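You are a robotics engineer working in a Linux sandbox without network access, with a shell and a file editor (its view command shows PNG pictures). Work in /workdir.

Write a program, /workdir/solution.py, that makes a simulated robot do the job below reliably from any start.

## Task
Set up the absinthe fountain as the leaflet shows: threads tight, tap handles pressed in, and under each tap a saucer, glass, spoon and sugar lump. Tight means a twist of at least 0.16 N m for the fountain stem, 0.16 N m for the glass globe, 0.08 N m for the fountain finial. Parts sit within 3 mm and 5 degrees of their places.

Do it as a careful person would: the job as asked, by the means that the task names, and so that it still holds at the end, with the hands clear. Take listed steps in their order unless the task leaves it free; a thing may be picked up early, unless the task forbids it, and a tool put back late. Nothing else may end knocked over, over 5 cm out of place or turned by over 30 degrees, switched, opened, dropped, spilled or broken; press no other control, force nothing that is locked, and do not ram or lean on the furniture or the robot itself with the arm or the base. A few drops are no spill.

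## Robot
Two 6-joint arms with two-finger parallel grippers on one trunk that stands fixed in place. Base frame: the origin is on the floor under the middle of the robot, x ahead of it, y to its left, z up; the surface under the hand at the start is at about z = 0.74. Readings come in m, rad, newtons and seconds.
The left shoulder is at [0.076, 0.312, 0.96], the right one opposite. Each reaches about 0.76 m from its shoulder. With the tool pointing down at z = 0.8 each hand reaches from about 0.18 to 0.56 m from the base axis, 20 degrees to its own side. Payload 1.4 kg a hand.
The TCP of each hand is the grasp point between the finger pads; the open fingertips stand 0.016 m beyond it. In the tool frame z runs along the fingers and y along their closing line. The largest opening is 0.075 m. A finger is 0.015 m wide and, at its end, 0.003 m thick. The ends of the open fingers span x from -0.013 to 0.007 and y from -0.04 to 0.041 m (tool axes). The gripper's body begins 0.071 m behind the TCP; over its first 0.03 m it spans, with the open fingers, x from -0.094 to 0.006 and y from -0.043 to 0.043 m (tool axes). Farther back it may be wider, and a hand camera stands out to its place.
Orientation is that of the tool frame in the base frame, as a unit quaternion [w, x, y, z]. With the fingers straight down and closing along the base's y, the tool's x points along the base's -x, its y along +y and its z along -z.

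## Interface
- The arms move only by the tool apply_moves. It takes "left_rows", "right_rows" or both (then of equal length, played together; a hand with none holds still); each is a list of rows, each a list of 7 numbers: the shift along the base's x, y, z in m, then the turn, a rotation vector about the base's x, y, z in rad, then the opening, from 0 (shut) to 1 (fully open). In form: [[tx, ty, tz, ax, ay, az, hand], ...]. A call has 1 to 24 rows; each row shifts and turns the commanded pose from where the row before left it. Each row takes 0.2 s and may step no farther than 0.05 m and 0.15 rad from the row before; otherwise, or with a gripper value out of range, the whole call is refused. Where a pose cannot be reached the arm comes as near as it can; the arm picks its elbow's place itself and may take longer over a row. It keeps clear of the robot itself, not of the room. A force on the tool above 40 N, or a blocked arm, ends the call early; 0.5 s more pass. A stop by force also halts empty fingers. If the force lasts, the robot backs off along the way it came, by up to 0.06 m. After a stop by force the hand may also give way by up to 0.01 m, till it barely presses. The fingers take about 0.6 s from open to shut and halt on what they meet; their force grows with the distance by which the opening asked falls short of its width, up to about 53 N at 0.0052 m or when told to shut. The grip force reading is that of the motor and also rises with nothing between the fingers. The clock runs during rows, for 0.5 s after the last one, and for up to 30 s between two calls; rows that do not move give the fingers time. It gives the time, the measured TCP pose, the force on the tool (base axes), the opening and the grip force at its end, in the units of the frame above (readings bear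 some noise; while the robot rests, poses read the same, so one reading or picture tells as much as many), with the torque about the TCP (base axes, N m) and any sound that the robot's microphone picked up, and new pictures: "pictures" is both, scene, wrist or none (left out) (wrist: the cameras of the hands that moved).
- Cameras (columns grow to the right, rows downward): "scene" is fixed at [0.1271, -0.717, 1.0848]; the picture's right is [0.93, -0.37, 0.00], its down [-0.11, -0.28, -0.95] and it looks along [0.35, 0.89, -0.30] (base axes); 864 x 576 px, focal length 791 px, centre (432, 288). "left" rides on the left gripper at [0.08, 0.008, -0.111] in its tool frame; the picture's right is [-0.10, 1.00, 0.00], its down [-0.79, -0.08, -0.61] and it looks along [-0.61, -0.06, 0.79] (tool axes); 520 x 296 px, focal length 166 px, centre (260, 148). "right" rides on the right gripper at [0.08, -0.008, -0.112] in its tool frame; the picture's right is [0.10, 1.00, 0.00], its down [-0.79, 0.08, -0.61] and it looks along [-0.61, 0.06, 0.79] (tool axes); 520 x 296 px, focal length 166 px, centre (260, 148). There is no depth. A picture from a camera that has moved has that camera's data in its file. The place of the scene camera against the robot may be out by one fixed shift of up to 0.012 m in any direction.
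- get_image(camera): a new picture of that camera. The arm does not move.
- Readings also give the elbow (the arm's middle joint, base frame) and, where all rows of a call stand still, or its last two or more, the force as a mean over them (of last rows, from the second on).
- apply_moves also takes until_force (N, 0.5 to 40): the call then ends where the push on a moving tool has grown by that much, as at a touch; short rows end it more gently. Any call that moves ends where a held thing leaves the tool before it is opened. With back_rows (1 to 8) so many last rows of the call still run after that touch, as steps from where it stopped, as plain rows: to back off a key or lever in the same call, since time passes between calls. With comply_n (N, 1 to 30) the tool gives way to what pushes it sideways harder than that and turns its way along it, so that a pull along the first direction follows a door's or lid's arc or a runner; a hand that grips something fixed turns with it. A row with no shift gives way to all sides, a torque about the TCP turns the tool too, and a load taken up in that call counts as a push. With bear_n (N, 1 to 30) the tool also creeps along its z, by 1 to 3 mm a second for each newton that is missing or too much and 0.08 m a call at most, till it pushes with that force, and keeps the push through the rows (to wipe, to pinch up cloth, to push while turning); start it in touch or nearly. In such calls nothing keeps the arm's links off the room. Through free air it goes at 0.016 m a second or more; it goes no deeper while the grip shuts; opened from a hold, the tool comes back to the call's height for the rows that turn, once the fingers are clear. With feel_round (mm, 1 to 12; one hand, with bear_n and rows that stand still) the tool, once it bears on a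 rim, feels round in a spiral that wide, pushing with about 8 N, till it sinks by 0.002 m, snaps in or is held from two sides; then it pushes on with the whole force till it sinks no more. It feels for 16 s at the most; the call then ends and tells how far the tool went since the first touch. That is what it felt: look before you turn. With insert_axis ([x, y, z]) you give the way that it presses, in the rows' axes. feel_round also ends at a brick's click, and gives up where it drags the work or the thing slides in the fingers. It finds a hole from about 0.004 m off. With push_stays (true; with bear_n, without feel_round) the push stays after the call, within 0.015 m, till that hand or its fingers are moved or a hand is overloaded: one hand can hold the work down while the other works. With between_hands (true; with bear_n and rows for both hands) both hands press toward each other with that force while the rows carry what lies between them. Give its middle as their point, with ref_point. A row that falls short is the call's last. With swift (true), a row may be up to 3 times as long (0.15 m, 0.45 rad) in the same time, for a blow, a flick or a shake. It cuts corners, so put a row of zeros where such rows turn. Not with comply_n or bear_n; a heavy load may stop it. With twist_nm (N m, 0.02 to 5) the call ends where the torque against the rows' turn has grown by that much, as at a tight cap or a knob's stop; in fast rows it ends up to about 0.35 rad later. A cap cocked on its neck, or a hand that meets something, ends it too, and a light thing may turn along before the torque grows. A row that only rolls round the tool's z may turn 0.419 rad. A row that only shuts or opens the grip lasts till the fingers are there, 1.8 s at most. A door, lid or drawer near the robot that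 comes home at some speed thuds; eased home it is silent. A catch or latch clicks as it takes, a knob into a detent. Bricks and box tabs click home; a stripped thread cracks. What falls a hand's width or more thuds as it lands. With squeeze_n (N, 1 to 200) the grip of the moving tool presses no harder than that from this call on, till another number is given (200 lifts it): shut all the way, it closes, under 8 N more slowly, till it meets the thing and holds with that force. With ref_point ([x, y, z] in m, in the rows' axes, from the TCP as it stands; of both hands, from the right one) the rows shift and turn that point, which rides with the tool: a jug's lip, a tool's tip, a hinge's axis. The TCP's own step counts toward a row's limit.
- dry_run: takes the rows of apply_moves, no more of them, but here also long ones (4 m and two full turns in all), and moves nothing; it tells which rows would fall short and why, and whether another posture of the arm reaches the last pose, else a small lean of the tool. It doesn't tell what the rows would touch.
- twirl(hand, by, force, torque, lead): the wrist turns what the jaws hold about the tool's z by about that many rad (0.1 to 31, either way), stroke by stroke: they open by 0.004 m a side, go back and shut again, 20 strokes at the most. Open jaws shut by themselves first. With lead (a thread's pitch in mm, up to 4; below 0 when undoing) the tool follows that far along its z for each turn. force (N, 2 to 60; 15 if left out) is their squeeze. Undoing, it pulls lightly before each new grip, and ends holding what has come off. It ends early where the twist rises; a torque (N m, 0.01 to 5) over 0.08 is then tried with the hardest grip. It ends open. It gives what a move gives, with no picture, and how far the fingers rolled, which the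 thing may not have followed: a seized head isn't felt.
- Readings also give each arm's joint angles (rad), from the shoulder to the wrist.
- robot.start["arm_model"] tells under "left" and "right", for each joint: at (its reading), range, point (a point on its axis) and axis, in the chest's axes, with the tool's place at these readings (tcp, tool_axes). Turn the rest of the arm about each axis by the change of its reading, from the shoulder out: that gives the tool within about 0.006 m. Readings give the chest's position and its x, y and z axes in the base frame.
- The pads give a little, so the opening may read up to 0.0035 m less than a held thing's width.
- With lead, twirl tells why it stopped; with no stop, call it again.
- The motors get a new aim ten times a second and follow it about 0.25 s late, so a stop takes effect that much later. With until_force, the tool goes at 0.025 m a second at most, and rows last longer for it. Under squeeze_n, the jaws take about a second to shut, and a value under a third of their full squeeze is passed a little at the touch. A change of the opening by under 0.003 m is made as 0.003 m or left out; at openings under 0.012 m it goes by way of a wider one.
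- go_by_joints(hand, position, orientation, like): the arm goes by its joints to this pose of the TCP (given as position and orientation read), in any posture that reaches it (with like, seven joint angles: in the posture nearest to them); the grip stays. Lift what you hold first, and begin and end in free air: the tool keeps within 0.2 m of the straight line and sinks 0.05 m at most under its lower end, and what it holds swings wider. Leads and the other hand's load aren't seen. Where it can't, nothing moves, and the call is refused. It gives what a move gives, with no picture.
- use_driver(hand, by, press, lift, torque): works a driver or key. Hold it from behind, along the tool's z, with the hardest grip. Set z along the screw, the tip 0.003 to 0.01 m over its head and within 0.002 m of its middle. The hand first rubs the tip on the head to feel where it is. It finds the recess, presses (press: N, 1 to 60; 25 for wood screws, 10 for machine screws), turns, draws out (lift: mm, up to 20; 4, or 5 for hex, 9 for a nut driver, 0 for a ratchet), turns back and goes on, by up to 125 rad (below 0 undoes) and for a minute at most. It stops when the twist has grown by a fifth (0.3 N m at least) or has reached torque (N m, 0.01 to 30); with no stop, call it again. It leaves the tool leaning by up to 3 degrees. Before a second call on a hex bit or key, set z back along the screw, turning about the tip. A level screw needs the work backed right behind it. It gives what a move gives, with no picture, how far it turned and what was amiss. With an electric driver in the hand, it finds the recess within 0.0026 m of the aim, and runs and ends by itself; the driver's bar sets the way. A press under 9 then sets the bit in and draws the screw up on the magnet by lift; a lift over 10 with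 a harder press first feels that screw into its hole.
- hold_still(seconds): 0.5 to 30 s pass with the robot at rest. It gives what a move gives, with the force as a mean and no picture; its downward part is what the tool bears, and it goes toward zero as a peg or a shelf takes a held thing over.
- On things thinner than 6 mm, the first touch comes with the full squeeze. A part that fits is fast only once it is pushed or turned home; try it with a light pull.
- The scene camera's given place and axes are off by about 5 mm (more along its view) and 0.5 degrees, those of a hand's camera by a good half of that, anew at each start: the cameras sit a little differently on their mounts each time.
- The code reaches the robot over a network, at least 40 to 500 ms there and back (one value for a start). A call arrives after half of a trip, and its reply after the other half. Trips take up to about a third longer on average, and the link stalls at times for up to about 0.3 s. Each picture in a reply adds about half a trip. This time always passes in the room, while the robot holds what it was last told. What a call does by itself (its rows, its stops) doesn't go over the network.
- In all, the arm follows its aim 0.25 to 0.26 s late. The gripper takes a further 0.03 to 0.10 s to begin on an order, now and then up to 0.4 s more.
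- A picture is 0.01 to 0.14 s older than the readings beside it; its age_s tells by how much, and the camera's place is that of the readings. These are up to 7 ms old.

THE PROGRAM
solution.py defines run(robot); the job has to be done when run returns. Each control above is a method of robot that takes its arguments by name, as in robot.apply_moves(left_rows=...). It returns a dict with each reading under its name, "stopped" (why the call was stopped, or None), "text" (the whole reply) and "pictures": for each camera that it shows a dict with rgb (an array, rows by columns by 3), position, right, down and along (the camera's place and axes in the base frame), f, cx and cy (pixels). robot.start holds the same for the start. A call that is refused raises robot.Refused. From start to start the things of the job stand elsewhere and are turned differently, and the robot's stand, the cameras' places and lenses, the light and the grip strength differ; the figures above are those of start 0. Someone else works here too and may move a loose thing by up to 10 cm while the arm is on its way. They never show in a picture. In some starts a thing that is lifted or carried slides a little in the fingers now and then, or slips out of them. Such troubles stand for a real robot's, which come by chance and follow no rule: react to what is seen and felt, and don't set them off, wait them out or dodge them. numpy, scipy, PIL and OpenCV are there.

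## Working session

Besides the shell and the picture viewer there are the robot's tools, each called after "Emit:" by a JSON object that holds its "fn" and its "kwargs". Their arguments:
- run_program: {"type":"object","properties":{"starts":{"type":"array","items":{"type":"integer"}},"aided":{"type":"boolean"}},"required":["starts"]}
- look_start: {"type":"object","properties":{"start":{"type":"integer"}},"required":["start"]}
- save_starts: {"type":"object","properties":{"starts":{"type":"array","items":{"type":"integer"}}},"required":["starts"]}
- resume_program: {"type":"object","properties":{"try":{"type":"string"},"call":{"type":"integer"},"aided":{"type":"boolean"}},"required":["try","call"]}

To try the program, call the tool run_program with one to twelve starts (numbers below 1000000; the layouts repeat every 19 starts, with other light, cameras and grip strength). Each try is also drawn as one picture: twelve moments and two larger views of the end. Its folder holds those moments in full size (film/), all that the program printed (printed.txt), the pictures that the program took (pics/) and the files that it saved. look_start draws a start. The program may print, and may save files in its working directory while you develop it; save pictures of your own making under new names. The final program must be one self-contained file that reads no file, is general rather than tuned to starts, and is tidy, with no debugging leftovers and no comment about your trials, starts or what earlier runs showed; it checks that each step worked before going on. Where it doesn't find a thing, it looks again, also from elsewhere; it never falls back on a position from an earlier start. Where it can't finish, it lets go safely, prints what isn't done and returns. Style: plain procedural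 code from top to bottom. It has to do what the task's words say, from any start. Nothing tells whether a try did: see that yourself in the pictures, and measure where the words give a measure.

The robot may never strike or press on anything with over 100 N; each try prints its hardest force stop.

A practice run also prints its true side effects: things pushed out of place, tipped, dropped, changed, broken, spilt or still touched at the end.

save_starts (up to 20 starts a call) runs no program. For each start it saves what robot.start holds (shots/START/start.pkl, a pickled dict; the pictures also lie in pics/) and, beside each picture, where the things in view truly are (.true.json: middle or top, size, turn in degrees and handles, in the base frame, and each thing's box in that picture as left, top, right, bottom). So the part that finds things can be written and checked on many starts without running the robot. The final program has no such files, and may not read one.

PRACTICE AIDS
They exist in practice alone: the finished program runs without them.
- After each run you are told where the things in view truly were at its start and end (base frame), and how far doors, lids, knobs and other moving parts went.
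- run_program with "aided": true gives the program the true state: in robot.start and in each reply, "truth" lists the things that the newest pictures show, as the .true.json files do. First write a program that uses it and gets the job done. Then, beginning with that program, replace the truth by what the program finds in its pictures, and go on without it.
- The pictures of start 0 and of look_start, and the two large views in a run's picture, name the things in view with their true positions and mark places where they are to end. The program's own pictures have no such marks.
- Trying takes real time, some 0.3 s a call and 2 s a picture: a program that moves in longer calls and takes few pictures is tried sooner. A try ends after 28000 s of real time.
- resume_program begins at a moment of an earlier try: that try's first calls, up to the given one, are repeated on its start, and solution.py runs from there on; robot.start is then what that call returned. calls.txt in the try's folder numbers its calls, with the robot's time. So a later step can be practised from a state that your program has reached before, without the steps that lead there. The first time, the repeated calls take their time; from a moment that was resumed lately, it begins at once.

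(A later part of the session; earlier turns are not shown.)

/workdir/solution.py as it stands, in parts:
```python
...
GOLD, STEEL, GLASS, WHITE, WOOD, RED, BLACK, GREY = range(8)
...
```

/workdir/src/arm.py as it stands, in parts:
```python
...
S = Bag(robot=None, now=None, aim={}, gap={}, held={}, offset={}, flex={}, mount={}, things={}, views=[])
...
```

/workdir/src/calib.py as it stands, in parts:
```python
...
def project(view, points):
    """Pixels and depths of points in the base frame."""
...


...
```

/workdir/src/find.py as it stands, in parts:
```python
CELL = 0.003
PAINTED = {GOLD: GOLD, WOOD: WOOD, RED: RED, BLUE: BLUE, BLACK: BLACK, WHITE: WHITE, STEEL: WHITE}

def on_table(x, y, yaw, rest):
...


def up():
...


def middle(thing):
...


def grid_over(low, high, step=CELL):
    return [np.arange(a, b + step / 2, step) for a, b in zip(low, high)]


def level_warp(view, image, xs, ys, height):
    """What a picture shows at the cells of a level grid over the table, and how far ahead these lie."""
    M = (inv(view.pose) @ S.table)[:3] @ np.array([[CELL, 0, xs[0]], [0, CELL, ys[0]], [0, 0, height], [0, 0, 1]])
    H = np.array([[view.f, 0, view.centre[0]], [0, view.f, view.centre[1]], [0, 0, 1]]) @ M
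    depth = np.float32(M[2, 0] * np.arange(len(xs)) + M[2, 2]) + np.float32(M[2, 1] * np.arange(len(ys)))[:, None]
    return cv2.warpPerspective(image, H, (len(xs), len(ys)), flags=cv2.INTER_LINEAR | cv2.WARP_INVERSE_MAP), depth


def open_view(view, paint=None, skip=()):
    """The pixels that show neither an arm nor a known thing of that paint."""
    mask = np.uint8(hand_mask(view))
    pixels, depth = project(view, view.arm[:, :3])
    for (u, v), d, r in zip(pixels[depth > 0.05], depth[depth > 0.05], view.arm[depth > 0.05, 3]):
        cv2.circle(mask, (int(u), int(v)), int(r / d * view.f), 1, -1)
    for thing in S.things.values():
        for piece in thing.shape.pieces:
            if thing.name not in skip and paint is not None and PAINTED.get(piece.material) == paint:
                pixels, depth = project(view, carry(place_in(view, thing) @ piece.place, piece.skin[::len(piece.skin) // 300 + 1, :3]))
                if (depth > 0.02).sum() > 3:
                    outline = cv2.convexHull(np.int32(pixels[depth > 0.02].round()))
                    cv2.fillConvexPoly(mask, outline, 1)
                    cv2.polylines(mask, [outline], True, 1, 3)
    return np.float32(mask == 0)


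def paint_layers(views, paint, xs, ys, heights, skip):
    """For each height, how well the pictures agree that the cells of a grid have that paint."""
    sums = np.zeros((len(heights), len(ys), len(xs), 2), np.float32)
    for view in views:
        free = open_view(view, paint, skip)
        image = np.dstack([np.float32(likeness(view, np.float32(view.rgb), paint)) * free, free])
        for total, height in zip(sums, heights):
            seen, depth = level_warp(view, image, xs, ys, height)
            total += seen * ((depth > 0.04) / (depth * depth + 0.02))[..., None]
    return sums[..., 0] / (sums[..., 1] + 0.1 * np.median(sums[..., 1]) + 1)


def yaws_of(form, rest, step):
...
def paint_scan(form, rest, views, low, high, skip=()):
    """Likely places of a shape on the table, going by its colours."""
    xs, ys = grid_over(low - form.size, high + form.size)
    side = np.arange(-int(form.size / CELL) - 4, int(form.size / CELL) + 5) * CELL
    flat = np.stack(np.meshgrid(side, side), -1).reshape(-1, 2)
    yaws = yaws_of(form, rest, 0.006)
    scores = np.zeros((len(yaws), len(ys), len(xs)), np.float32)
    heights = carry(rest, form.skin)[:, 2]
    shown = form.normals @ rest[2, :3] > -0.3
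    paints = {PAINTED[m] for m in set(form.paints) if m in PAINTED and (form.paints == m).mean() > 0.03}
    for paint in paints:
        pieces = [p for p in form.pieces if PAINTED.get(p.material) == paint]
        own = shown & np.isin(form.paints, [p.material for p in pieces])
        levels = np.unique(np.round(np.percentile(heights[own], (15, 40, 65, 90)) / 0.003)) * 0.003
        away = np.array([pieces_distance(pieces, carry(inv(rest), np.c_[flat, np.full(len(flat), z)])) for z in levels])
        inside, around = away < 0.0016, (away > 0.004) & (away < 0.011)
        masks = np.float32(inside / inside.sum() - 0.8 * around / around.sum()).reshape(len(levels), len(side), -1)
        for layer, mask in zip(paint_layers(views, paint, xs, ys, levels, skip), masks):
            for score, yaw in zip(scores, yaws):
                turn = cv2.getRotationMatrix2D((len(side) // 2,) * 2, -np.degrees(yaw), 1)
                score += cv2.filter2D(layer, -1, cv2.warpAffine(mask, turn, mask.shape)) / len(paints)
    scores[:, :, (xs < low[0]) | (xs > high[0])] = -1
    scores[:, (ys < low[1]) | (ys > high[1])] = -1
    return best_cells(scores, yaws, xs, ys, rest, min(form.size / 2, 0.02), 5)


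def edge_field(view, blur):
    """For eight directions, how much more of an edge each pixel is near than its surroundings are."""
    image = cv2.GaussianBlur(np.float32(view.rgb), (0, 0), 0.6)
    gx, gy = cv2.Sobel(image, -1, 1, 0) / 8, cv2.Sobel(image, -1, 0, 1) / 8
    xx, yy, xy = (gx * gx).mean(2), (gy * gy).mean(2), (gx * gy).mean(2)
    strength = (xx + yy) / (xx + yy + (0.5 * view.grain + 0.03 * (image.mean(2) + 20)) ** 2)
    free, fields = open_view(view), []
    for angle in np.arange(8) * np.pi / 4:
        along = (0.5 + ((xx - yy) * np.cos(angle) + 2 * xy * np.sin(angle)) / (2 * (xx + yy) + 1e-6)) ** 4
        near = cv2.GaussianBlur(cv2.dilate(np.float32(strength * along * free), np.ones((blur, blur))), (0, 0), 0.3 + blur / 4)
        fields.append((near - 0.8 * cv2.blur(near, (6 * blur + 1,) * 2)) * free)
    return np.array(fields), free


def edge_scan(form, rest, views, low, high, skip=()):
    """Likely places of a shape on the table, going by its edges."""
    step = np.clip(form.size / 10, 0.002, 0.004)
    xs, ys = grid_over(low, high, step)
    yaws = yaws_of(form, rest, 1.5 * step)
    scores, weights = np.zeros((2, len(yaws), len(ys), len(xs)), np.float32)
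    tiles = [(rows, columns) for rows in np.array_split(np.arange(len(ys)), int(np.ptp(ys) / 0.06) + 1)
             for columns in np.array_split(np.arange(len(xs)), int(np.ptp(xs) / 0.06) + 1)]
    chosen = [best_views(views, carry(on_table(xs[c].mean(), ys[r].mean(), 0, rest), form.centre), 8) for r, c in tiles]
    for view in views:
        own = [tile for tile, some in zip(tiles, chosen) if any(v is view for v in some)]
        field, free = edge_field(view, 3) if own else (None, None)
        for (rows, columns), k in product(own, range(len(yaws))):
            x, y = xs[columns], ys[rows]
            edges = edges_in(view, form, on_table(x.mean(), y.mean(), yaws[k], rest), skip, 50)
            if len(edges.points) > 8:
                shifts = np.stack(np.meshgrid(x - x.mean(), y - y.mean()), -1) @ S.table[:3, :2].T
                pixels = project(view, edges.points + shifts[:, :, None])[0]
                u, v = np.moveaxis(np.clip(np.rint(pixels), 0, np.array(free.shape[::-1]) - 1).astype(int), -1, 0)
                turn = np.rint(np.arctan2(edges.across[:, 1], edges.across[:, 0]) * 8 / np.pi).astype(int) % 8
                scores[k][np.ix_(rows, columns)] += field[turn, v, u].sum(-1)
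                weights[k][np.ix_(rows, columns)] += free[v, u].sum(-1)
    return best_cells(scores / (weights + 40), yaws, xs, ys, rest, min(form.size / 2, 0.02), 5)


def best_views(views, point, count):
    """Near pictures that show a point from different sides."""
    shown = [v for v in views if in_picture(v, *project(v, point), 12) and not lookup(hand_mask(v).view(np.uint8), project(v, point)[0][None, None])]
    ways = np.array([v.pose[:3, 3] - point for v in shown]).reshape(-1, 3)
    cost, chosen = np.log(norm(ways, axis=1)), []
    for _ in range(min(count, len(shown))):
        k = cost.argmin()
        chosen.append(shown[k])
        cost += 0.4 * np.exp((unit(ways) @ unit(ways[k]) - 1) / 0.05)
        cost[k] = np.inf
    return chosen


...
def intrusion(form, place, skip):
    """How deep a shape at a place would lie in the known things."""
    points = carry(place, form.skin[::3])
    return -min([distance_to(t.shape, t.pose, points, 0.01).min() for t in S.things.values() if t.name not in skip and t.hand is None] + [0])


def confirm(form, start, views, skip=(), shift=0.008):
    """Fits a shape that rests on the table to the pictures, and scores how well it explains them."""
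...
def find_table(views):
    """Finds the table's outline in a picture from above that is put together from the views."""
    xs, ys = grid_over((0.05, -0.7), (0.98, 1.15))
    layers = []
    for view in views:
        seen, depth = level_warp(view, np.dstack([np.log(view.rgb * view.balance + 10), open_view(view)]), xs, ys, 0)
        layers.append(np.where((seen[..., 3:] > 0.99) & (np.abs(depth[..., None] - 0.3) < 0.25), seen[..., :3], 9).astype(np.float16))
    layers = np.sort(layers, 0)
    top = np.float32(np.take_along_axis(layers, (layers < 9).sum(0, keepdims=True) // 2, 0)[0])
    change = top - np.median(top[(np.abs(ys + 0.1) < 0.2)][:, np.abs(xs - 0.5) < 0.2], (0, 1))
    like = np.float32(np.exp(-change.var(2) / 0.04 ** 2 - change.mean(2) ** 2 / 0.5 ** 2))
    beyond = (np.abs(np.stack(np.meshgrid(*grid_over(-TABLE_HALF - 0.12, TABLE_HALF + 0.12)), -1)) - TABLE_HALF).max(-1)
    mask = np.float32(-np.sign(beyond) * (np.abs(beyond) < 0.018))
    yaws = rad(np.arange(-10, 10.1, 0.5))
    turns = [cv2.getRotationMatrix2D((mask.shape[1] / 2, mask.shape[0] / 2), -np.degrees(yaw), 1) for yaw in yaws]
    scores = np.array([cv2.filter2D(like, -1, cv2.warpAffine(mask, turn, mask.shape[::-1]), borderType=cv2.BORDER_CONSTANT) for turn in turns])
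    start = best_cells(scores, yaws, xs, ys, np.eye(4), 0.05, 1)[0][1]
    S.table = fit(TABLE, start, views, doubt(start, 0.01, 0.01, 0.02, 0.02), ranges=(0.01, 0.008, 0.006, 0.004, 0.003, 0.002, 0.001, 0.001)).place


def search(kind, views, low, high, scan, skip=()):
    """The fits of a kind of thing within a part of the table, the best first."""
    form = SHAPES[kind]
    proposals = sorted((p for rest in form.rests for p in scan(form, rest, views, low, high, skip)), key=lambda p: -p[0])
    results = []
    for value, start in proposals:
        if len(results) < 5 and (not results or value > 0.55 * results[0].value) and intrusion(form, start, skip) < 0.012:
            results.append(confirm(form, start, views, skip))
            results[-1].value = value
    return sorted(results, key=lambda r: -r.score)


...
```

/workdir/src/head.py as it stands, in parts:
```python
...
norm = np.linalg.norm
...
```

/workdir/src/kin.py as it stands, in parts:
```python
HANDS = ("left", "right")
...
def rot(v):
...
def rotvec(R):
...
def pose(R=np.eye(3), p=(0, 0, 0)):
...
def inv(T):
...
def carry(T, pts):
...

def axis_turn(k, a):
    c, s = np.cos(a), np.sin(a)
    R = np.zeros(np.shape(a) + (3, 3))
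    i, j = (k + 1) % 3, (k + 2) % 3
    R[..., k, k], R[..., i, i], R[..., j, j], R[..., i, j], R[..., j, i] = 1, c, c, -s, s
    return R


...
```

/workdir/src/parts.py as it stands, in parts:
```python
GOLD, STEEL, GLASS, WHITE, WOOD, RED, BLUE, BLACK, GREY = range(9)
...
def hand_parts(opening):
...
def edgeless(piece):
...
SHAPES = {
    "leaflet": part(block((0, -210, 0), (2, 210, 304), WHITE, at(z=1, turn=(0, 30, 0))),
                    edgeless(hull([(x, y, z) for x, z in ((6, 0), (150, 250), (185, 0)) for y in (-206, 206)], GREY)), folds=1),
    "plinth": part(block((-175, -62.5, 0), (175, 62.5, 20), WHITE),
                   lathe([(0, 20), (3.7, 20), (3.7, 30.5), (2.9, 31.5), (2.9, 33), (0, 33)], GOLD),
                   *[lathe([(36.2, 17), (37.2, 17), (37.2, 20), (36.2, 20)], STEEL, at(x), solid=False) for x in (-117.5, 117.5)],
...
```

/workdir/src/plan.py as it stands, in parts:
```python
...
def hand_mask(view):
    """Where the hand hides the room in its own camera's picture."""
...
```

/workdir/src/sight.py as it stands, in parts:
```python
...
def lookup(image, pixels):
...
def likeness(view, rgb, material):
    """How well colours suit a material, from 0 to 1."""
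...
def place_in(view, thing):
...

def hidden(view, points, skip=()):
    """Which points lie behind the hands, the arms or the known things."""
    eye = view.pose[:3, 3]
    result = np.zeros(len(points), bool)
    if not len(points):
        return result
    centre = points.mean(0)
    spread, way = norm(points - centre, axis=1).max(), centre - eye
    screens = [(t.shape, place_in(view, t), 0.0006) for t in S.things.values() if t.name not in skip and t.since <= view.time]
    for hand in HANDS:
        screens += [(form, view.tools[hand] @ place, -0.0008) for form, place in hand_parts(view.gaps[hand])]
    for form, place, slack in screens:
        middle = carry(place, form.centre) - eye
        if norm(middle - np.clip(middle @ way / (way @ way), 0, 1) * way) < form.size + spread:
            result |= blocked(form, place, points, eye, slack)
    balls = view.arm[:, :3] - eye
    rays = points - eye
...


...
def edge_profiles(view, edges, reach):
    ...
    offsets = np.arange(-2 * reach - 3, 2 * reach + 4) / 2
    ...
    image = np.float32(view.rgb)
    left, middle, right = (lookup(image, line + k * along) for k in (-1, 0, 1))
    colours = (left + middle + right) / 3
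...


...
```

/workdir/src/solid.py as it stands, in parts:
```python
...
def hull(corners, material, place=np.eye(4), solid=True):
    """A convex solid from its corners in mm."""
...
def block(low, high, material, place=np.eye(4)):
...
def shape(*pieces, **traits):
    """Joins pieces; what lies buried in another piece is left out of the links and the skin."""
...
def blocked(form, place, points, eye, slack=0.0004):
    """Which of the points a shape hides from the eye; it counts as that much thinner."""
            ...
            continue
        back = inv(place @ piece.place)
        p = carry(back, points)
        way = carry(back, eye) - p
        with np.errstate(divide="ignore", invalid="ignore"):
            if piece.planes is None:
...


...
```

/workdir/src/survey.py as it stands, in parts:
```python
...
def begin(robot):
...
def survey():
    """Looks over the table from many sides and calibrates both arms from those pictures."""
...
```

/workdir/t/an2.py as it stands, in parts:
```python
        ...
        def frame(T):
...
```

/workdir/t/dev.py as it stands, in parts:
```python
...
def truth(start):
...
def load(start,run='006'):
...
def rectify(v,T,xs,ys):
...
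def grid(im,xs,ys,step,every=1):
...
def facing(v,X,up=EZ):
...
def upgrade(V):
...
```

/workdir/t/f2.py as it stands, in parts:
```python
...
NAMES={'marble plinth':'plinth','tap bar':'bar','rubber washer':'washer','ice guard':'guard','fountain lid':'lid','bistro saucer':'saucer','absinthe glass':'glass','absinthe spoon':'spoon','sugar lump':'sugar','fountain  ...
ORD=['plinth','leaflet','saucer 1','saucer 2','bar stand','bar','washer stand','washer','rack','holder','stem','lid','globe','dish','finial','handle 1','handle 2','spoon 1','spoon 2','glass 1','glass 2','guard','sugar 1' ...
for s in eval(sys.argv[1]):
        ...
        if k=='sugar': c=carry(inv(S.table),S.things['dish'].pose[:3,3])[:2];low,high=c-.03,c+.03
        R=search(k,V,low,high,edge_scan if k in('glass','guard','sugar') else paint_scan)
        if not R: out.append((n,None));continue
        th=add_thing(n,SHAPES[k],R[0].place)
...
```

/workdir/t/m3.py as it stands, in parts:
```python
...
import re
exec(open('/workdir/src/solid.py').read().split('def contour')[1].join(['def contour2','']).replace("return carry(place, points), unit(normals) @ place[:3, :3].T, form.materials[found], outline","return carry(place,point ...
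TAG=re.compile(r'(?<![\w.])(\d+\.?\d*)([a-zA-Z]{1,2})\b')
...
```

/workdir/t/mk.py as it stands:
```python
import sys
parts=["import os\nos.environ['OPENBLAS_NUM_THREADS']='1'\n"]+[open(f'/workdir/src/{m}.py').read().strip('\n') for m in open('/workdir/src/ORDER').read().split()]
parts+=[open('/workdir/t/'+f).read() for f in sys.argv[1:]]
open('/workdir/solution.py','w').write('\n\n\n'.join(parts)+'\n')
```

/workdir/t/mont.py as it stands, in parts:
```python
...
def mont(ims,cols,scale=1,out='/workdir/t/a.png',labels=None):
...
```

```bash
cd /workdir; python3 - <<'E'
s=open('src/find.py').read()
s=s.replace("M = (inv(view.pose) @ S.table)[:3] @ np.array([[CELL, 0, xs[0]], [0, CELL, ys[0]],","M = (inv(view.pose) @ S.table)[:3] @ np.array([[xs[1] - xs[0], 0, xs[0]], [0, ys[1] - ys[0], ys[0]],")
s=s.replace('''    xs, ys = grid_over(low - form.size, high + form.size)
    side = np.arange(-int(form.size / CELL) - 4, int(form.size / CELL) + 5) * CELL
''','''    cell = np.clip(form.size / 22, 0.003, 0.007)
    xs, ys = grid_over(low - form.size / 2, high + form.size / 2, cell)
    side = np.arange(-int(form.size / cell) - 4, int(form.size / cell) + 5) * cell
''')
s=s.replace("yaws = yaws_of(form, rest, 0.006)","yaws = yaws_of(form, rest, 2.2 * cell)")
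s=s.replace("away < 0.0016, (away > 0.004) & (away < 0.011)","away < 0.53 * cell, (away > 1.3 * cell) & (away < 3.7 * cell)")
s=s.replace("CELL = 0.003\n","").replace("step=CELL","step").replace("(0.98, 1.15))","(0.98, 1.15), 0.004)").replace("TABLE_HALF + 0.12))","TABLE_HALF + 0.12, 0.004))")
s=s.replace("/ 0.06) + 1","/ 0.075) + 1")
s=s.replace('''    points = carry(place, form.skin[::3])
''','''    points = carry(place, form.skin[::3])
    if any(t.shape is form and t.name not in skip and norm(middle(t) - carry(place, form.centre)) < 0.7 * form.size for t in S.things.values()):
        return form.size
''')
s=s.replace('''    proposals = sorted((p for rest in form.rests for p in scan(form, rest, views, low, high, skip)), key=lambda p: -p[0])
''','''    proposals = sorted((p for rest in form.rests for p in scan(form, rest, views, low, high, skip)), key=lambda p: -p[0])
    if proposals and abs(proposals[0][1][:3, 2] @ up()) < 0.9:
        value, start = proposals[0]
        proposals.insert(1, (value, turn_about(carry(start, form.centre), np.pi * up()) @ start))
''')
open('src/find.py','w').write(s)
s=open('src/kin.py').read()
s=s.replace('''def axis_turn(k, a):''','''def turn_about(point, turn):
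    R = rot(turn)
    return pose(R, point - R @ point)


def axis_turn(k, a):''')
open('src/kin.py','w').write(s)
s=open('src/sight.py').read()
s=s.replace('''    for hand in HANDS:
        screens += [(form, view.tools[hand] @ place, -0.0008) for form, place in hand_parts(view.gaps[hand])]
''','''    for hand in HANDS:
        if hand != view.hand or behind_hand(view, points).any():
            screens += [(form, view.tools[hand] @ place, -0.0008) for form, place in hand_parts(view.gaps[hand])]
''')
s=s.replace('''def hidden(view''','''def behind_hand(view, points):
    return lookup(hand_mask(view).view(np.uint8), project(view, np.atleast_2d(points))[0][None])[0] > 0


def hidden(view''')
s=s.replace("np.float32(view.rgb)\n    left","view.rgb\n    left").replace("(lookup(image, line + k * along) for k","(np.float32(lookup(image, line + k * along)) for k")
open('src/sight.py','w').write(s)
s=open('src/find.py').read()
s=s.replace("not lookup(hand_mask(v).view(np.uint8), project(v, point)[0][None, None])]","not behind_hand(v, point)[0]]")
open('src/find.py','w').write(s)
s=open('src/solid.py').read()
s=s.replace('''        back = inv(place @ piece.place)
        p = carry(back, points)
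        way = carry(back, eye) - p
''','''        frame = place @ piece.place
        p, way = (points - frame[:3, 3]) @ frame[:3, :3], (eye - points) @ frame[:3, :3]
''')
open('src/solid.py','w').write(s)
E
python3 t/f2.py "range(0,6)" > t/o1.txt 2>&1 & python3 t/f2.py "range(6,12)" > t/o2.txt 2>&1; wait; cat t/o1.txt t/o2.txt
```

```text
start 0 40s
start 1 46s
   stem         v0.35 sup0.10 p0.44 sc0.09 alt 0.07 err 126  2.0s [ 42. 367.  15.]
   globe        v0.30 sup0.11 p0.60 sc0.10 alt 0.05 err 594  2.1s [108. 292.  58.]
   sugar 2      v0.36 sup0.27 p0.86 sc0.37 alt 0.00 err 30  1.0s [ -92. -490.   12.]
start 2 48s
   stem         v0.30 sup0.13 p0.48 sc0.13 alt 0.07 err 136  1.8s [143. 396.  18.]
   globe        v0.29 sup0.10 p0.31 sc0.08 alt 0.06 err 552  2.0s [ 37. 251.  52.]
start 3 45s
   globe        v0.15 sup0.19 p0.19 sc0.13 alt 0.08 err 7  3.6s [ 116. -289.   70.]
   sugar 2      v0.32 sup0.26 p0.84 sc0.35 alt 0.28 err 1  1.5s [-127. -473.   12.]
start 4 46s
   stem         v0.25 sup0.13 p0.33 sc0.11 alt 0.06 err 147  1.9s [166. 404.  19.]
   handle 2     v0.30 sup0.21 p0.39 sc0.18 alt 0.10 err -1  2.1s [ -60. -596.    7.]
start 5 47s
   stem         v0.26 sup0.10 p0.42 sc0.09 alt 0.07 err 627  2.2s [ -16. -326.   20.]
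   lid          v0.15 sup0.08 p0.44 sc0.07 alt 0.07 err 563  1.1s [154. 273.  20.]
   finial       v0.41 sup0.23 p0.94 sc0.33 alt 0.29 err 114  2.3s [ -39. -230.   12.]
start 6 42s
   globe        v0.15 sup0.29 p0.22 sc0.21 alt 0.07 err 1  1.7s [ 107. -288.   69.]
start 7 44s
   globe        v0.24 sup0.25 p0.31 sc0.20 alt 0.07 err 4  1.8s [  79. -403.   54.]
   spoon 2      v0.63 sup0.45 p0.50 sc0.45 alt 0.44 err 1  2.0s [-41. 249.  13.]
start 8 46s
   stem         v0.23 sup0.11 p0.34 sc0.09 alt 0.07 err 594  2.3s [   1. -326.   16.]
   lid          v0.12 sup0.16 p0.55 sc0.17 alt 0.14 err 600  0.9s [157. 256.  18.]
   globe        v0.29 sup0.15 p0.63 sc0.17 alt 0.13 err 610  2.1s [228. 308.  58.]
   finial       v0.52 sup0.19 p0.94 sc0.28 alt 0.27 err 121  1.6s [ -73. -269.   12.]
start 9 48s
   stem         v0.46 sup0.40 p0.71 sc0.49 alt 0.42 err 1  2.5s [115. 532.  19.]
start 10 44s
   stem         v0.20 sup0.20 p0.49 sc0.19 alt 0.06 err 97  1.9s [189. 328.  14.]
   globe        v0.23 sup0.25 p0.41 sc0.23 alt 0.10 err 8  2.1s [ 183. -461.   55.]
   sugar 2      v0.31 sup0.29 p0.84 sc0.39 alt 0.32 err 1  1.7s [-165. -499.   12.]
start 11 46s
   stem         v0.33 sup0.13 p0.45 sc0.12 alt 0.05 err 133  2.1s [ 76. 374.  18.]
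   globe        v0.45 sup0.23 p0.62 sc0.26 alt 0.12 err 6  2.3s [ 112. -388.   56.]
```

```bash
cd /workdir; cat > t/f3.py <<'E'
exec(open('/workdir/t/dev.py').read())
ims=[];lab=[]
for s in (1,2,4,8,10,11,14,15,17,5,13,18):
    im=cv2.imread(f'shots/{s}/pics/000_scene.png')[...,::-1];c=json.load(open(f'shots/{s}/pics/000_scene.json'))
    c=pickle.load(open(f'shots/{s}/start.pkl','rb'))['pictures']['scene']
    X=[np.array(t['centre']) for t in truth(s) if 'stem' in t['name']][0];d=X+(0,-.05,0)-c['position'];u=np.array([d@c['right'],d@c['down']])/(d@c['along'])*c['f']+(c['cx'],c['cy']);r=.2/(d@c['along'])*c['f']
    M=np.array([[r/190,0,u[0]-r],[0,r/190,u[1]-r*.75]]);o=cv2.warpAffine(np.ascontiguousarray(c['rgb']),M,(380,285),flags=cv2.INTER_CUBIC|cv2.WARP_INVERSE_MAP)
    ims.append(np.uint8(255*(o/255.)**.7));lab.append(str(s))
mont(ims,4,1,labels=lab)
E
python3 t/f3.py
```

```text
(no output)
```

View /workdir/t/a.png

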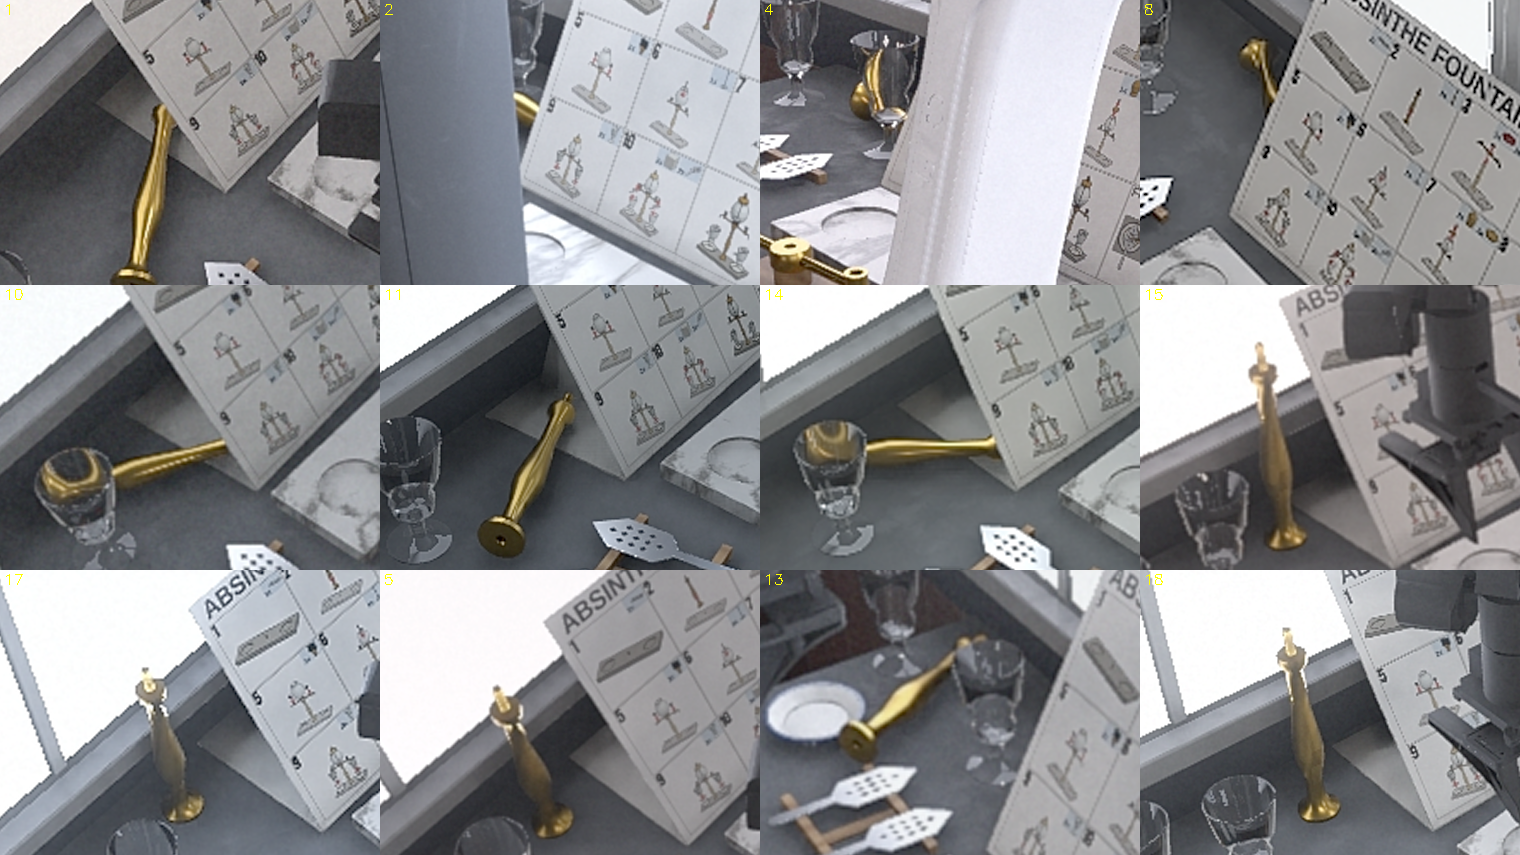

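```bash
cd /workdir; cat > t/f3.py <<'E'
exec(open('/workdir/t/dev.py').read())
ims=[];lab=[]
for s,k in ((0,15),(0,16),(8,16),(11,1),(11,2),(10,3)):
    load(s);V=upgrade(S.views);S.table,P=pickle.load(open(f't/found{s}.pkl','rb'));L=P['leaflet'];v=V[k]
    xs=np.arange(-.03,.24,.0006);zs=np.arange(.29,-.02,-.0006)
    y=-.21 if k>14 else .21
    T=L@pose(np.array([[1,0,0],[0,0,-1],[0,1,0.]]),(0,y,0))
    im=rectify(v,T,xs,zs)[0];ims.append(grid(np.uint8(255*(im/255.)**.55),xs,zs,.05,1));lab.append(str((s,k,(carry(inv(L),v.pose[:3,3])*1000).round())))
mont(ims,3,1,labels=lab)
E
python3 t/f3.py
```

```text
(no output)
```

View /workdir/t/a.png

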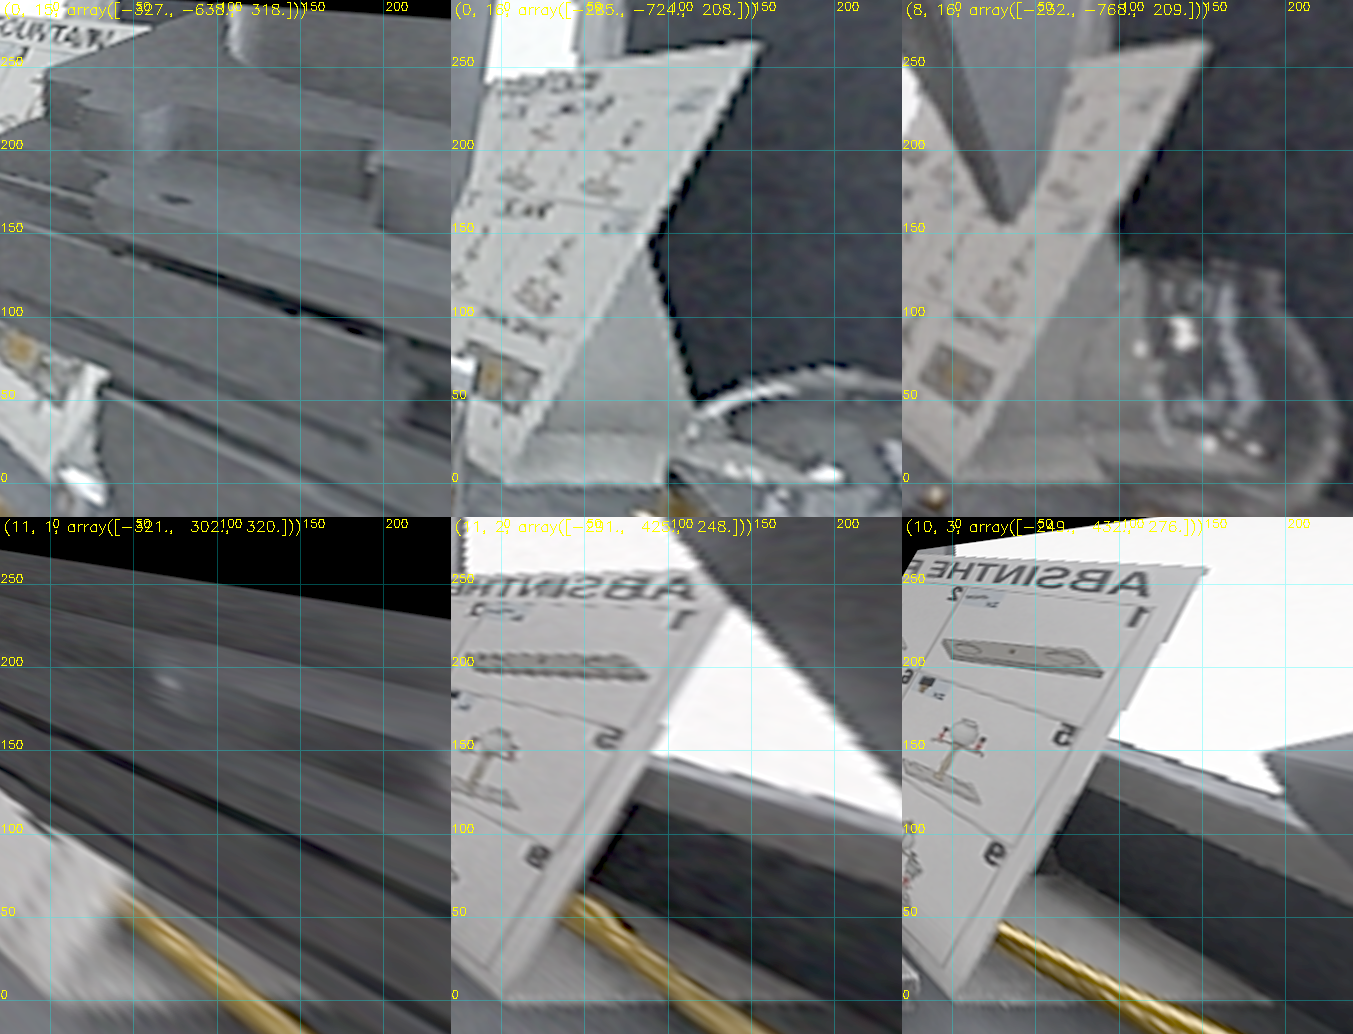

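```bash
cd /workdir; python3 - <<'E'
s=open('src/parts.py').read()
s=s.replace('''edgeless(hull([(x, y, z) for x, z in ((6, 0), (150, 250), (185, 0)) for y in (-206, 206)], GREY)), folds=1),''','''edgeless(block((2, -210, 0), (192, 210, 1), GREY)),
                    edgeless(hull([(x, y, z) for x, z in ((4, 0), (124, 208), (192, 0)) for y in (-126, 126)], GREY)), folds=1),''')
open('src/parts.py','w').write(s)
s=open('t/f2.py').read()
s=s.replace("if not R: out","if not R or R[0].score<.15: print(s,n,[(round(r.value,2),round(r.support,2),round(r.paint,2),(carry(inv(S.table),carry(r.place,SHAPES[k].centre))*1000).round()) for r in R]);out")
open('t/f2.py','w').write(s)
E
python3 t/f2.py "[1,2,4,5]" > t/o1.txt 2>&1 & python3 t/f2.py "[8,10,11,3]" > t/o2.txt 2>&1; wait; cat t/o1.txt t/o2.txt
```

```text
1 globe [(0.13, 0.08, np.float64(0.19), array([  24., -204.,   55.])), (0.21, 0.06, np.float64(0.22), array([-145., -394.,   71.])), (0.16, 0.05, np.float64(0.21), array([ -89., -392.,   53.])), (0.15, 0.05, np.float64(0.08), array([-182., -430.,   54.]))]
start 1 50s
   globe NONE
   sugar 2      v0.36 sup0.27 p0.77 sc0.34 alt 0.00 err 31  1.2s [ -92. -490.   12.]
2 globe [(0.13, 0.17, np.float64(0.33), array([ 216., -267.,   56.])), (0.21, 0.08, np.float64(0.25), array([ -41., -470.,   69.])), (0.2, 0.08, np.float64(0.16), array([  11., -439.,   55.])), (0.19, 0.07, np.float64(0.12), array([ -84., -496.,   55.]))]
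start 2 49s
   globe NONE
4 stem [(0.25, 0.13, np.float64(0.33), array([166., 404.,  19.])), (0.31, 0.07, np.float64(0.36), array([ -32., -316.,   21.])), (0.31, 0.07, np.float64(0.34), array([ -33., -316.,   20.])), (0.27, 0.08, np.float64(0.41), array([ -47., -268.,   19.])), (0.27, 0.1, np.float64(0.52), array([ -67., -217.,   15.]))]
start 4 49s
   stem NONE
   handle 2     v0.29 sup0.21 p0.39 sc0.18 alt 0.10 err -1  2.4s [ -60. -596.    7.]
5 stem [(0.26, 0.1, np.float64(0.42), array([ -16., -326.,   20.])), (0.23, 0.09, np.float64(0.31), array([ -79., -332.,   18.])), (0.29, 0.08, np.float64(0.4), array([ -49., -265.,   16.])), (0.29, 0.06, np.float64(0.41), array([ -52., -269.,   19.])), (0.27, 0.08, np.float64(0.33), array([ -67., -215.,   20.]))]
start 5 58s
   stem NONE
8 stem [(0.23, 0.11, np.float64(0.34), array([   1., -326.,   16.])), (0.27, 0.07, np.float64(0.38), array([ -67., -300.,   21.])), (0.27, 0.1, np.float64(0.41), array([ -59., -303.,   19.])), (0.25, 0.06, np.float64(0.31), array([ -81., -258.,   19.])), (0.25, 0.08, np.float64(0.37), array([-111., -299.,   14.]))]
start 8 54s
   stem NONE
   globe        v0.28 sup0.15 p0.63 sc0.17 alt 0.16 err 610  2.5s [228. 308.  58.]
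start 10 45s
   stem         v0.20 sup0.20 p0.49 sc0.19 alt 0.06 err 97  2.1s [189. 328.  14.]
   globe        v0.23 sup0.25 p0.41 sc0.23 alt 0.10 err 8  2.4s [ 183. -461.   55.]
   sugar 2      v0.31 sup0.29 p0.79 sc0.37 alt 0.31 err 1  1.4s [-165. -499.   12.]
start 11 50s
   globe        v0.45 sup0.23 p0.62 sc0.26 alt 0.12 err 6  2.3s [ 112. -388.   56.]
3 globe [(0.15, 0.19, np.float64(0.19), array([ 116., -289.,   70.])), (0.13, 0.12, np.float64(0.26), array([ 111., -193.,   56.])), (0.15, 0.1, np.float64(0.27), array([-244., -181.,   53.])), (0.16, 0.09, np.float64(0.29), array([-149., -132.,   57.])), (0.19, 0.07, np.float64(0.25), array([-201., -167.,   70.]))]
start 3 55s
   globe NONE
   glass 2      v0.24 sup0.26 p0.50 sc0.26 alt 0.21 err 1  5.1s [128. 338.  63.]
   sugar 2      v0.32 sup0.26 p0.77 sc0.33 alt 0.27 err 0  1.5s [-127. -473.   12.]
```

```bash
cd /workdir; cat > t/f3.py <<'E'
exec(open('/workdir/t/dev.py').read())
ims=[];lab=[]
for s,n in ((5,'stem'),(8,'stem'),(4,'stem'),(1,'globe'),(2,'globe'),(3,'globe')):
    load(s);V=upgrade(S.views);S.table,P=pickle.load(open(f't/found{s}.pkl','rb'))
    tr=truth(s);X=[np.array(t['centre']) for t in tr if n in t['name']][0];pl=[np.array(t['centre']) for t in tr if 'plinth' in t['name']][0]
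    X=carry(P['plinth'],np.array([0,0,.0165]))+S.table[:3,:3]@rot([0,0,-rotvec(S.table[:3,:3])[2]+.01])@(X-pl)
    vs=best_views(V,X,8)
    for v in vs+vs[:8-len(vs)]:
        xs=np.linspace(-1,1,190)*(.14 if n=='stem' else .09);im=rectify(v,facing(v,X),xs,xs)[0];lk=likeness(v,np.float32(im),GOLD)
        o=np.uint8(255*(im/255.)**.7);cs,_=cv2.findContours(np.uint8(lk>.5),cv2.RETR_LIST,cv2.CHAIN_APPROX_NONE);cv2.drawContours(o,cs,-1,(255,0,255),1)
        ims.append(o);lab.append('%d:%d %.2f'%(s,[k for k,w in enumerate(V) if w is v][0],norm(v.pose[:3,3]-X)))
mont(ims,8,1,labels=lab)
E
python3 t/f3.py
```

```text
(no output)
```

View /workdir/t/a.png

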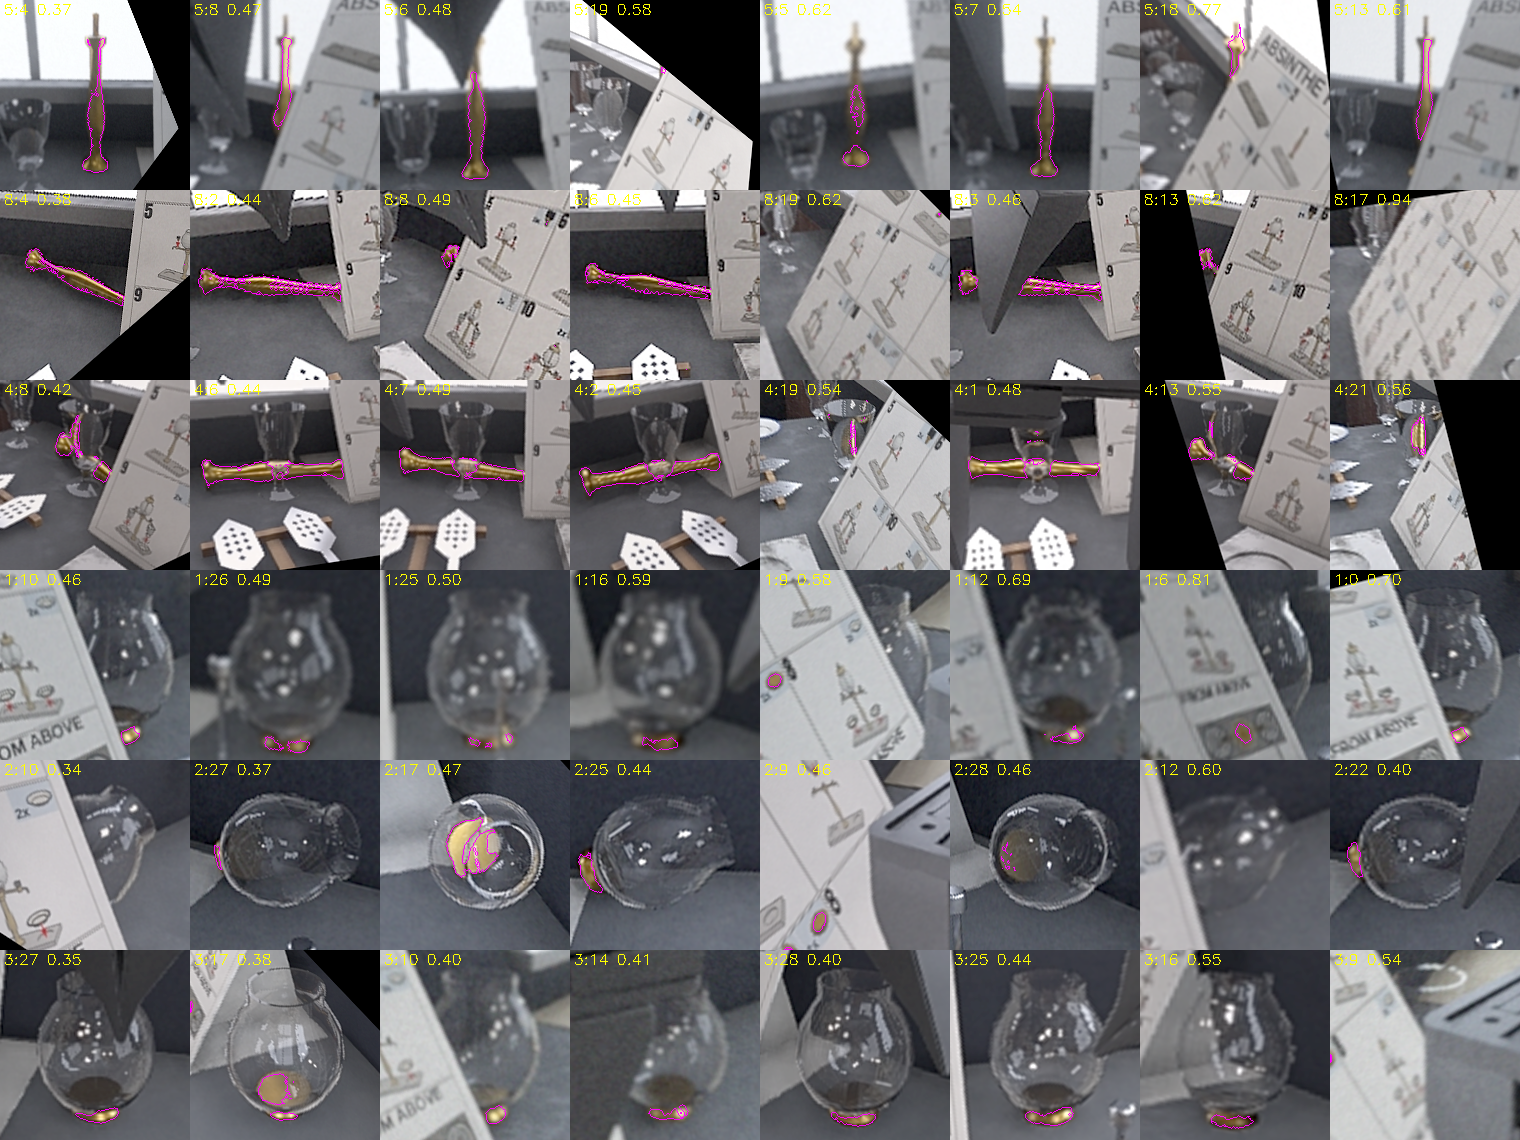

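```bash
cd /workdir; python3 - <<'E'
s=open('src/find.py').read()
s=s.replace('''def open_view(view, paint=None, skip=()):
    """The pixels that show neither an arm nor a known thing of that paint."""
    mask = np.uint8(hand_mask(view))
''','''def cover(mask, view, piece, place):
    pixels, depth = project(view, carry(place @ piece.place, piece.skin[::len(piece.skin) // 500 + 1, :3]))
    if (depth > 0.02).sum() > 3:
        outline = cv2.convexHull(np.int32(pixels[depth > 0.02].round()))
        cv2.polylines(cv2.fillConvexPoly(mask, outline, 1), [outline], True, 1, 3)
    return mask


def open_view(view, paint=None, skip=()):
    """The pixels that show neither an arm nor a known thing of that paint."""
    mask = np.uint8(hand_mask(view))
''')
a=s.index("                pixels, depth = project(view, carry(place_in(view, thing) @ piece.place");b=s.index("    return np.float32(mask == 0)")
s=s[:a]+"                cover(mask, view, piece, place_in(view, thing))\n"+s[b:]
s=s.replace('''    for view in views:
        free = open_view(view, paint, skip)
        image = np.dstack([np.float32(likeness(view, np.float32(view.rgb), paint)) * free, free])
        for total, height in zip(sums, heights):
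            seen, depth = level_warp(view, image, xs, ys, height)
            total += seen * ((depth > 0.04) / (depth * depth + 0.02))[..., None]
''','''    leaflet = S.things.get("leaflet")
    board = inv(leaflet.pose @ leaflet.shape.pieces[0].place) @ S.table if leaflet else np.eye(4)
    behind = [board[0, 0] * xs + board[0, 1] * ys[:, None] + board[0, 2] * height + board[0, 3] > 0 for height in heights]
    for view in views:
        free = open_view(view, paint, skip)
        screen = cover(np.zeros_like(free), view, leaflet.shape.pieces[0], leaflet.pose) if leaflet else 0 * free
        image = np.dstack([np.float32(likeness(view, np.float32(view.rgb), paint)) * free, free, screen])
        for total, height, far in zip(sums, heights, behind):
            seen, depth = level_warp(view, image, xs, ys, height)
            total += seen[..., :2] * ((depth > 0.04) * (1 - far * seen[..., 2]) / (depth * depth + 0.02))[..., None]
''')
s=s.replace("(sums[..., 1] + 0.1 * np.median(sums[..., 1]) + 1)","(sums[..., 1] + 4)")
s=s.replace('''    ways = np.array([v.pose[:3, 3] - point for v in shown]).reshape(-1, 3)
    cost, chosen = np.log(norm(ways, axis=1)), []
''','''    ways = np.array([v.pose[:3, 3] - point for v in shown]).reshape(-1, 3)
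    cost, chosen = np.log(norm(ways, axis=1)), []
    if "leaflet" in S.things and shown:
        cost += 2 * blocked(SHAPES["leaflet"], S.things["leaflet"].pose, point + ways, point, -0.005)
''')
s=s.replace('''    yaws = yaws_of(form, rest, 1.5 * step)
''','''    yaws = yaws_of(form, rest, 1.5 * step if len(xs) * len(ys) < 4000 else 0.06)
''')
s=s.replace('''    chosen = [best_views(views, carry(on_table(xs[c].mean(), ys[r].mean(), 0, rest), form.centre), 8) for r, c in tiles]
''','''    centres = [carry(on_table(xs[c].mean(), ys[r].mean(), 0, rest), form.centre) for r, c in tiles]
    chosen = [best_views(views, centre, 7) for centre in centres]
''')
s=s.replace('''        field, free = edge_field(view, 3) if own else (None, None)
''','''        field, free = edge_field(view) if own else (None, None)
''').replace("def edge_field(view, blur):","def edge_field(view, blur=3):")
s=s.replace('''    if proposals and abs(proposals[0][1][:3, 2] @ up()) < 0.9:
        value, start = proposals[0]
        proposals.insert(1, (value, turn_about(carry(start, form.centre), np.pi * up()) @ start))
    results = []
    for value, start in proposals:
        if len(results) < 5 and (not results or value > 0.55 * results[0].value) and intrusion(form, start, skip) < 0.012:
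            results.append(confirm(form, start, views, skip))
            results[-1].value = value
    return sorted(results, key=lambda r: -r.score)
''','''    proposals = [(value, start) for value, start in proposals if intrusion(form, start, skip) < 0.02][:4]
    results = [confirm(form, start, views, skip) for value, start in proposals if value > 0.6 * proposals[0][0]]
    if results and any(rest[2, 2] < 0.9 for rest in form.rests):
        spot = carry(inv(S.table) @ max(results, key=lambda r: r.score).place, form.centre)[:2]
        for rest in form.rests:
            results += [confirm(form, start, views, skip, 0.004)
                        for _, start in edge_scan(form, rest, views, spot - form.size / 3.5, spot + form.size / 3.5, skip)[:2]]
    return sorted(results, key=lambda r: -r.score)
''')
open('src/find.py','w').write(s)
s=open('t/f2.py').read()
s=s.replace("round(r.value,2),","").replace("v%.2f ","").replace("r.value,","").replace("('glass','guard','sugar')","('glass','guard','sugar','globe')")
s=s.replace("'stem','lid','globe','dish','finial','handle 1','handle 2',","'lid','stem','dish','finial','handle 1','handle 2','globe',")
open('t/f2.py','w').write(s)
E
python3 t/f2.py "range(0,6)" > t/o1.txt 2>&1 & python3 t/f2.py "range(6,12)" > t/o2.txt 2>&1; wait; cat t/o1.txt t/o2.txt
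```

```text
Still running in the background as job /tmp/bash_jobs.1000/fcf1d36b2da8 (pid 2856).
```

```bash
sleep 60; cd /workdir; cat t/o1.txt t/o2.txt; top -bn1 | head -12
```

```text
start 0 93s
start 1 99s
   globe        sup0.28 p0.05 sc0.15 alt 0.10 err 3  42.4s [ 150. -302.   71.]
   sugar 2      sup0.27 p0.77 sc0.34 alt 0.00 err 31  1.7s [ -92. -490.   12.]
start 2 85s
   stem         sup0.38 p0.92 sc0.54 alt 0.38 err 5  5.1s [126. 264.  18.]
   globe        sup0.31 p0.21 sc0.22 alt 0.00 err 3  33.4s [ 190. -281.   55.]
start 3 105s
   globe        sup0.32 p0.11 sc0.20 alt 0.10 err 2  46.1s [ 125. -291.   70.]
start 4 104s
start 5 99s
start 6 99s
   washer stand sup0.16 p0.93 sc0.22 alt 0.20 err -1  1.3s [-180. -322.   15.]
   globe        sup0.29 p0.22 sc0.21 alt 0.09 err 1  42.4s [ 108. -288.   70.]
start 7 102s
start 8 98s
   globe        sup0.31 p0.06 sc0.17 alt 0.10 err 1  39.1s [ 133. -296.   70.]
start 9 113s
   stem         sup0.41 p0.71 sc0.49 alt 0.42 err 0  5.6s [115. 532.  19.]
start 10 97s
   washer stand sup0.15 p0.92 sc0.21 alt 0.20 err -1  1.3s [-180. -325.   15.]
   stem         sup0.43 p0.81 sc0.57 alt 0.46 err 2  4.4s [133. 250.  21.]
start 11 92s
   sugar 2      sup0.31 p0.95 sc0.44 alt 0.36 err 10  1.0s [-154. -551.    7.]
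top - 15:07:13 up  1:25,  0 users,  load average: 1.00, 1.67, 1.38
Tasks: 80 total, 1 running, 78 sleep, 0 d-sleep, 0 stopped, 1 zombie
%Cpu(s):  0.0 us,  2.4 sy,  0.0 ni, 97.6 id,  0.0 wa,  0.0 hi,  0.0 si,  0.0 st 
MiB Mem :   3984.7 total,   3328.3 free,    331.7 used,    545.6 buff/cache     
MiB Swap:      0.0 total,      0.0 free,      0.0 used.   3653.0 avail Mem 

  PID USER      PR  NI    VIRT    RES    SHR S  %CPU  %MEM     TIME+ COMMAND
    1 root      10 -10   65496  12940   9976 S   0.0   0.3   0:17.27 process_a+
    2 root      20   0       0      0      0 S   0.0   0.0   0:00.00 kthreadd
    3 root      20   0       0      0      0 S   0.0   0.0   0:00.00 pool_work+
    4 root       0 -20       0      0      0 I   0.0   0.0   0:00.00 kworker/R+
    5 root       0 -20       0      0      0 I   0.0   0.0   0:00.00 kworker/R+
```

```bash
cd /workdir; cat > t/ex4.py <<'E'
import pickle,time
def run(robot):
    begin(robot)
    survey()
    for v in S.views: del v.looks,v.mask
    pickle.dump(dict(views=S.views,pairs=S.pairs,offset=S.offset,flex=S.flex,mount=S.mount,cal=S.calibration,now=S.now,aim=S.aim,gap=S.gap),open('survey.pkl','wb'))
E
python3 t/mk.py ex4.py
```

```text
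(no output)
```

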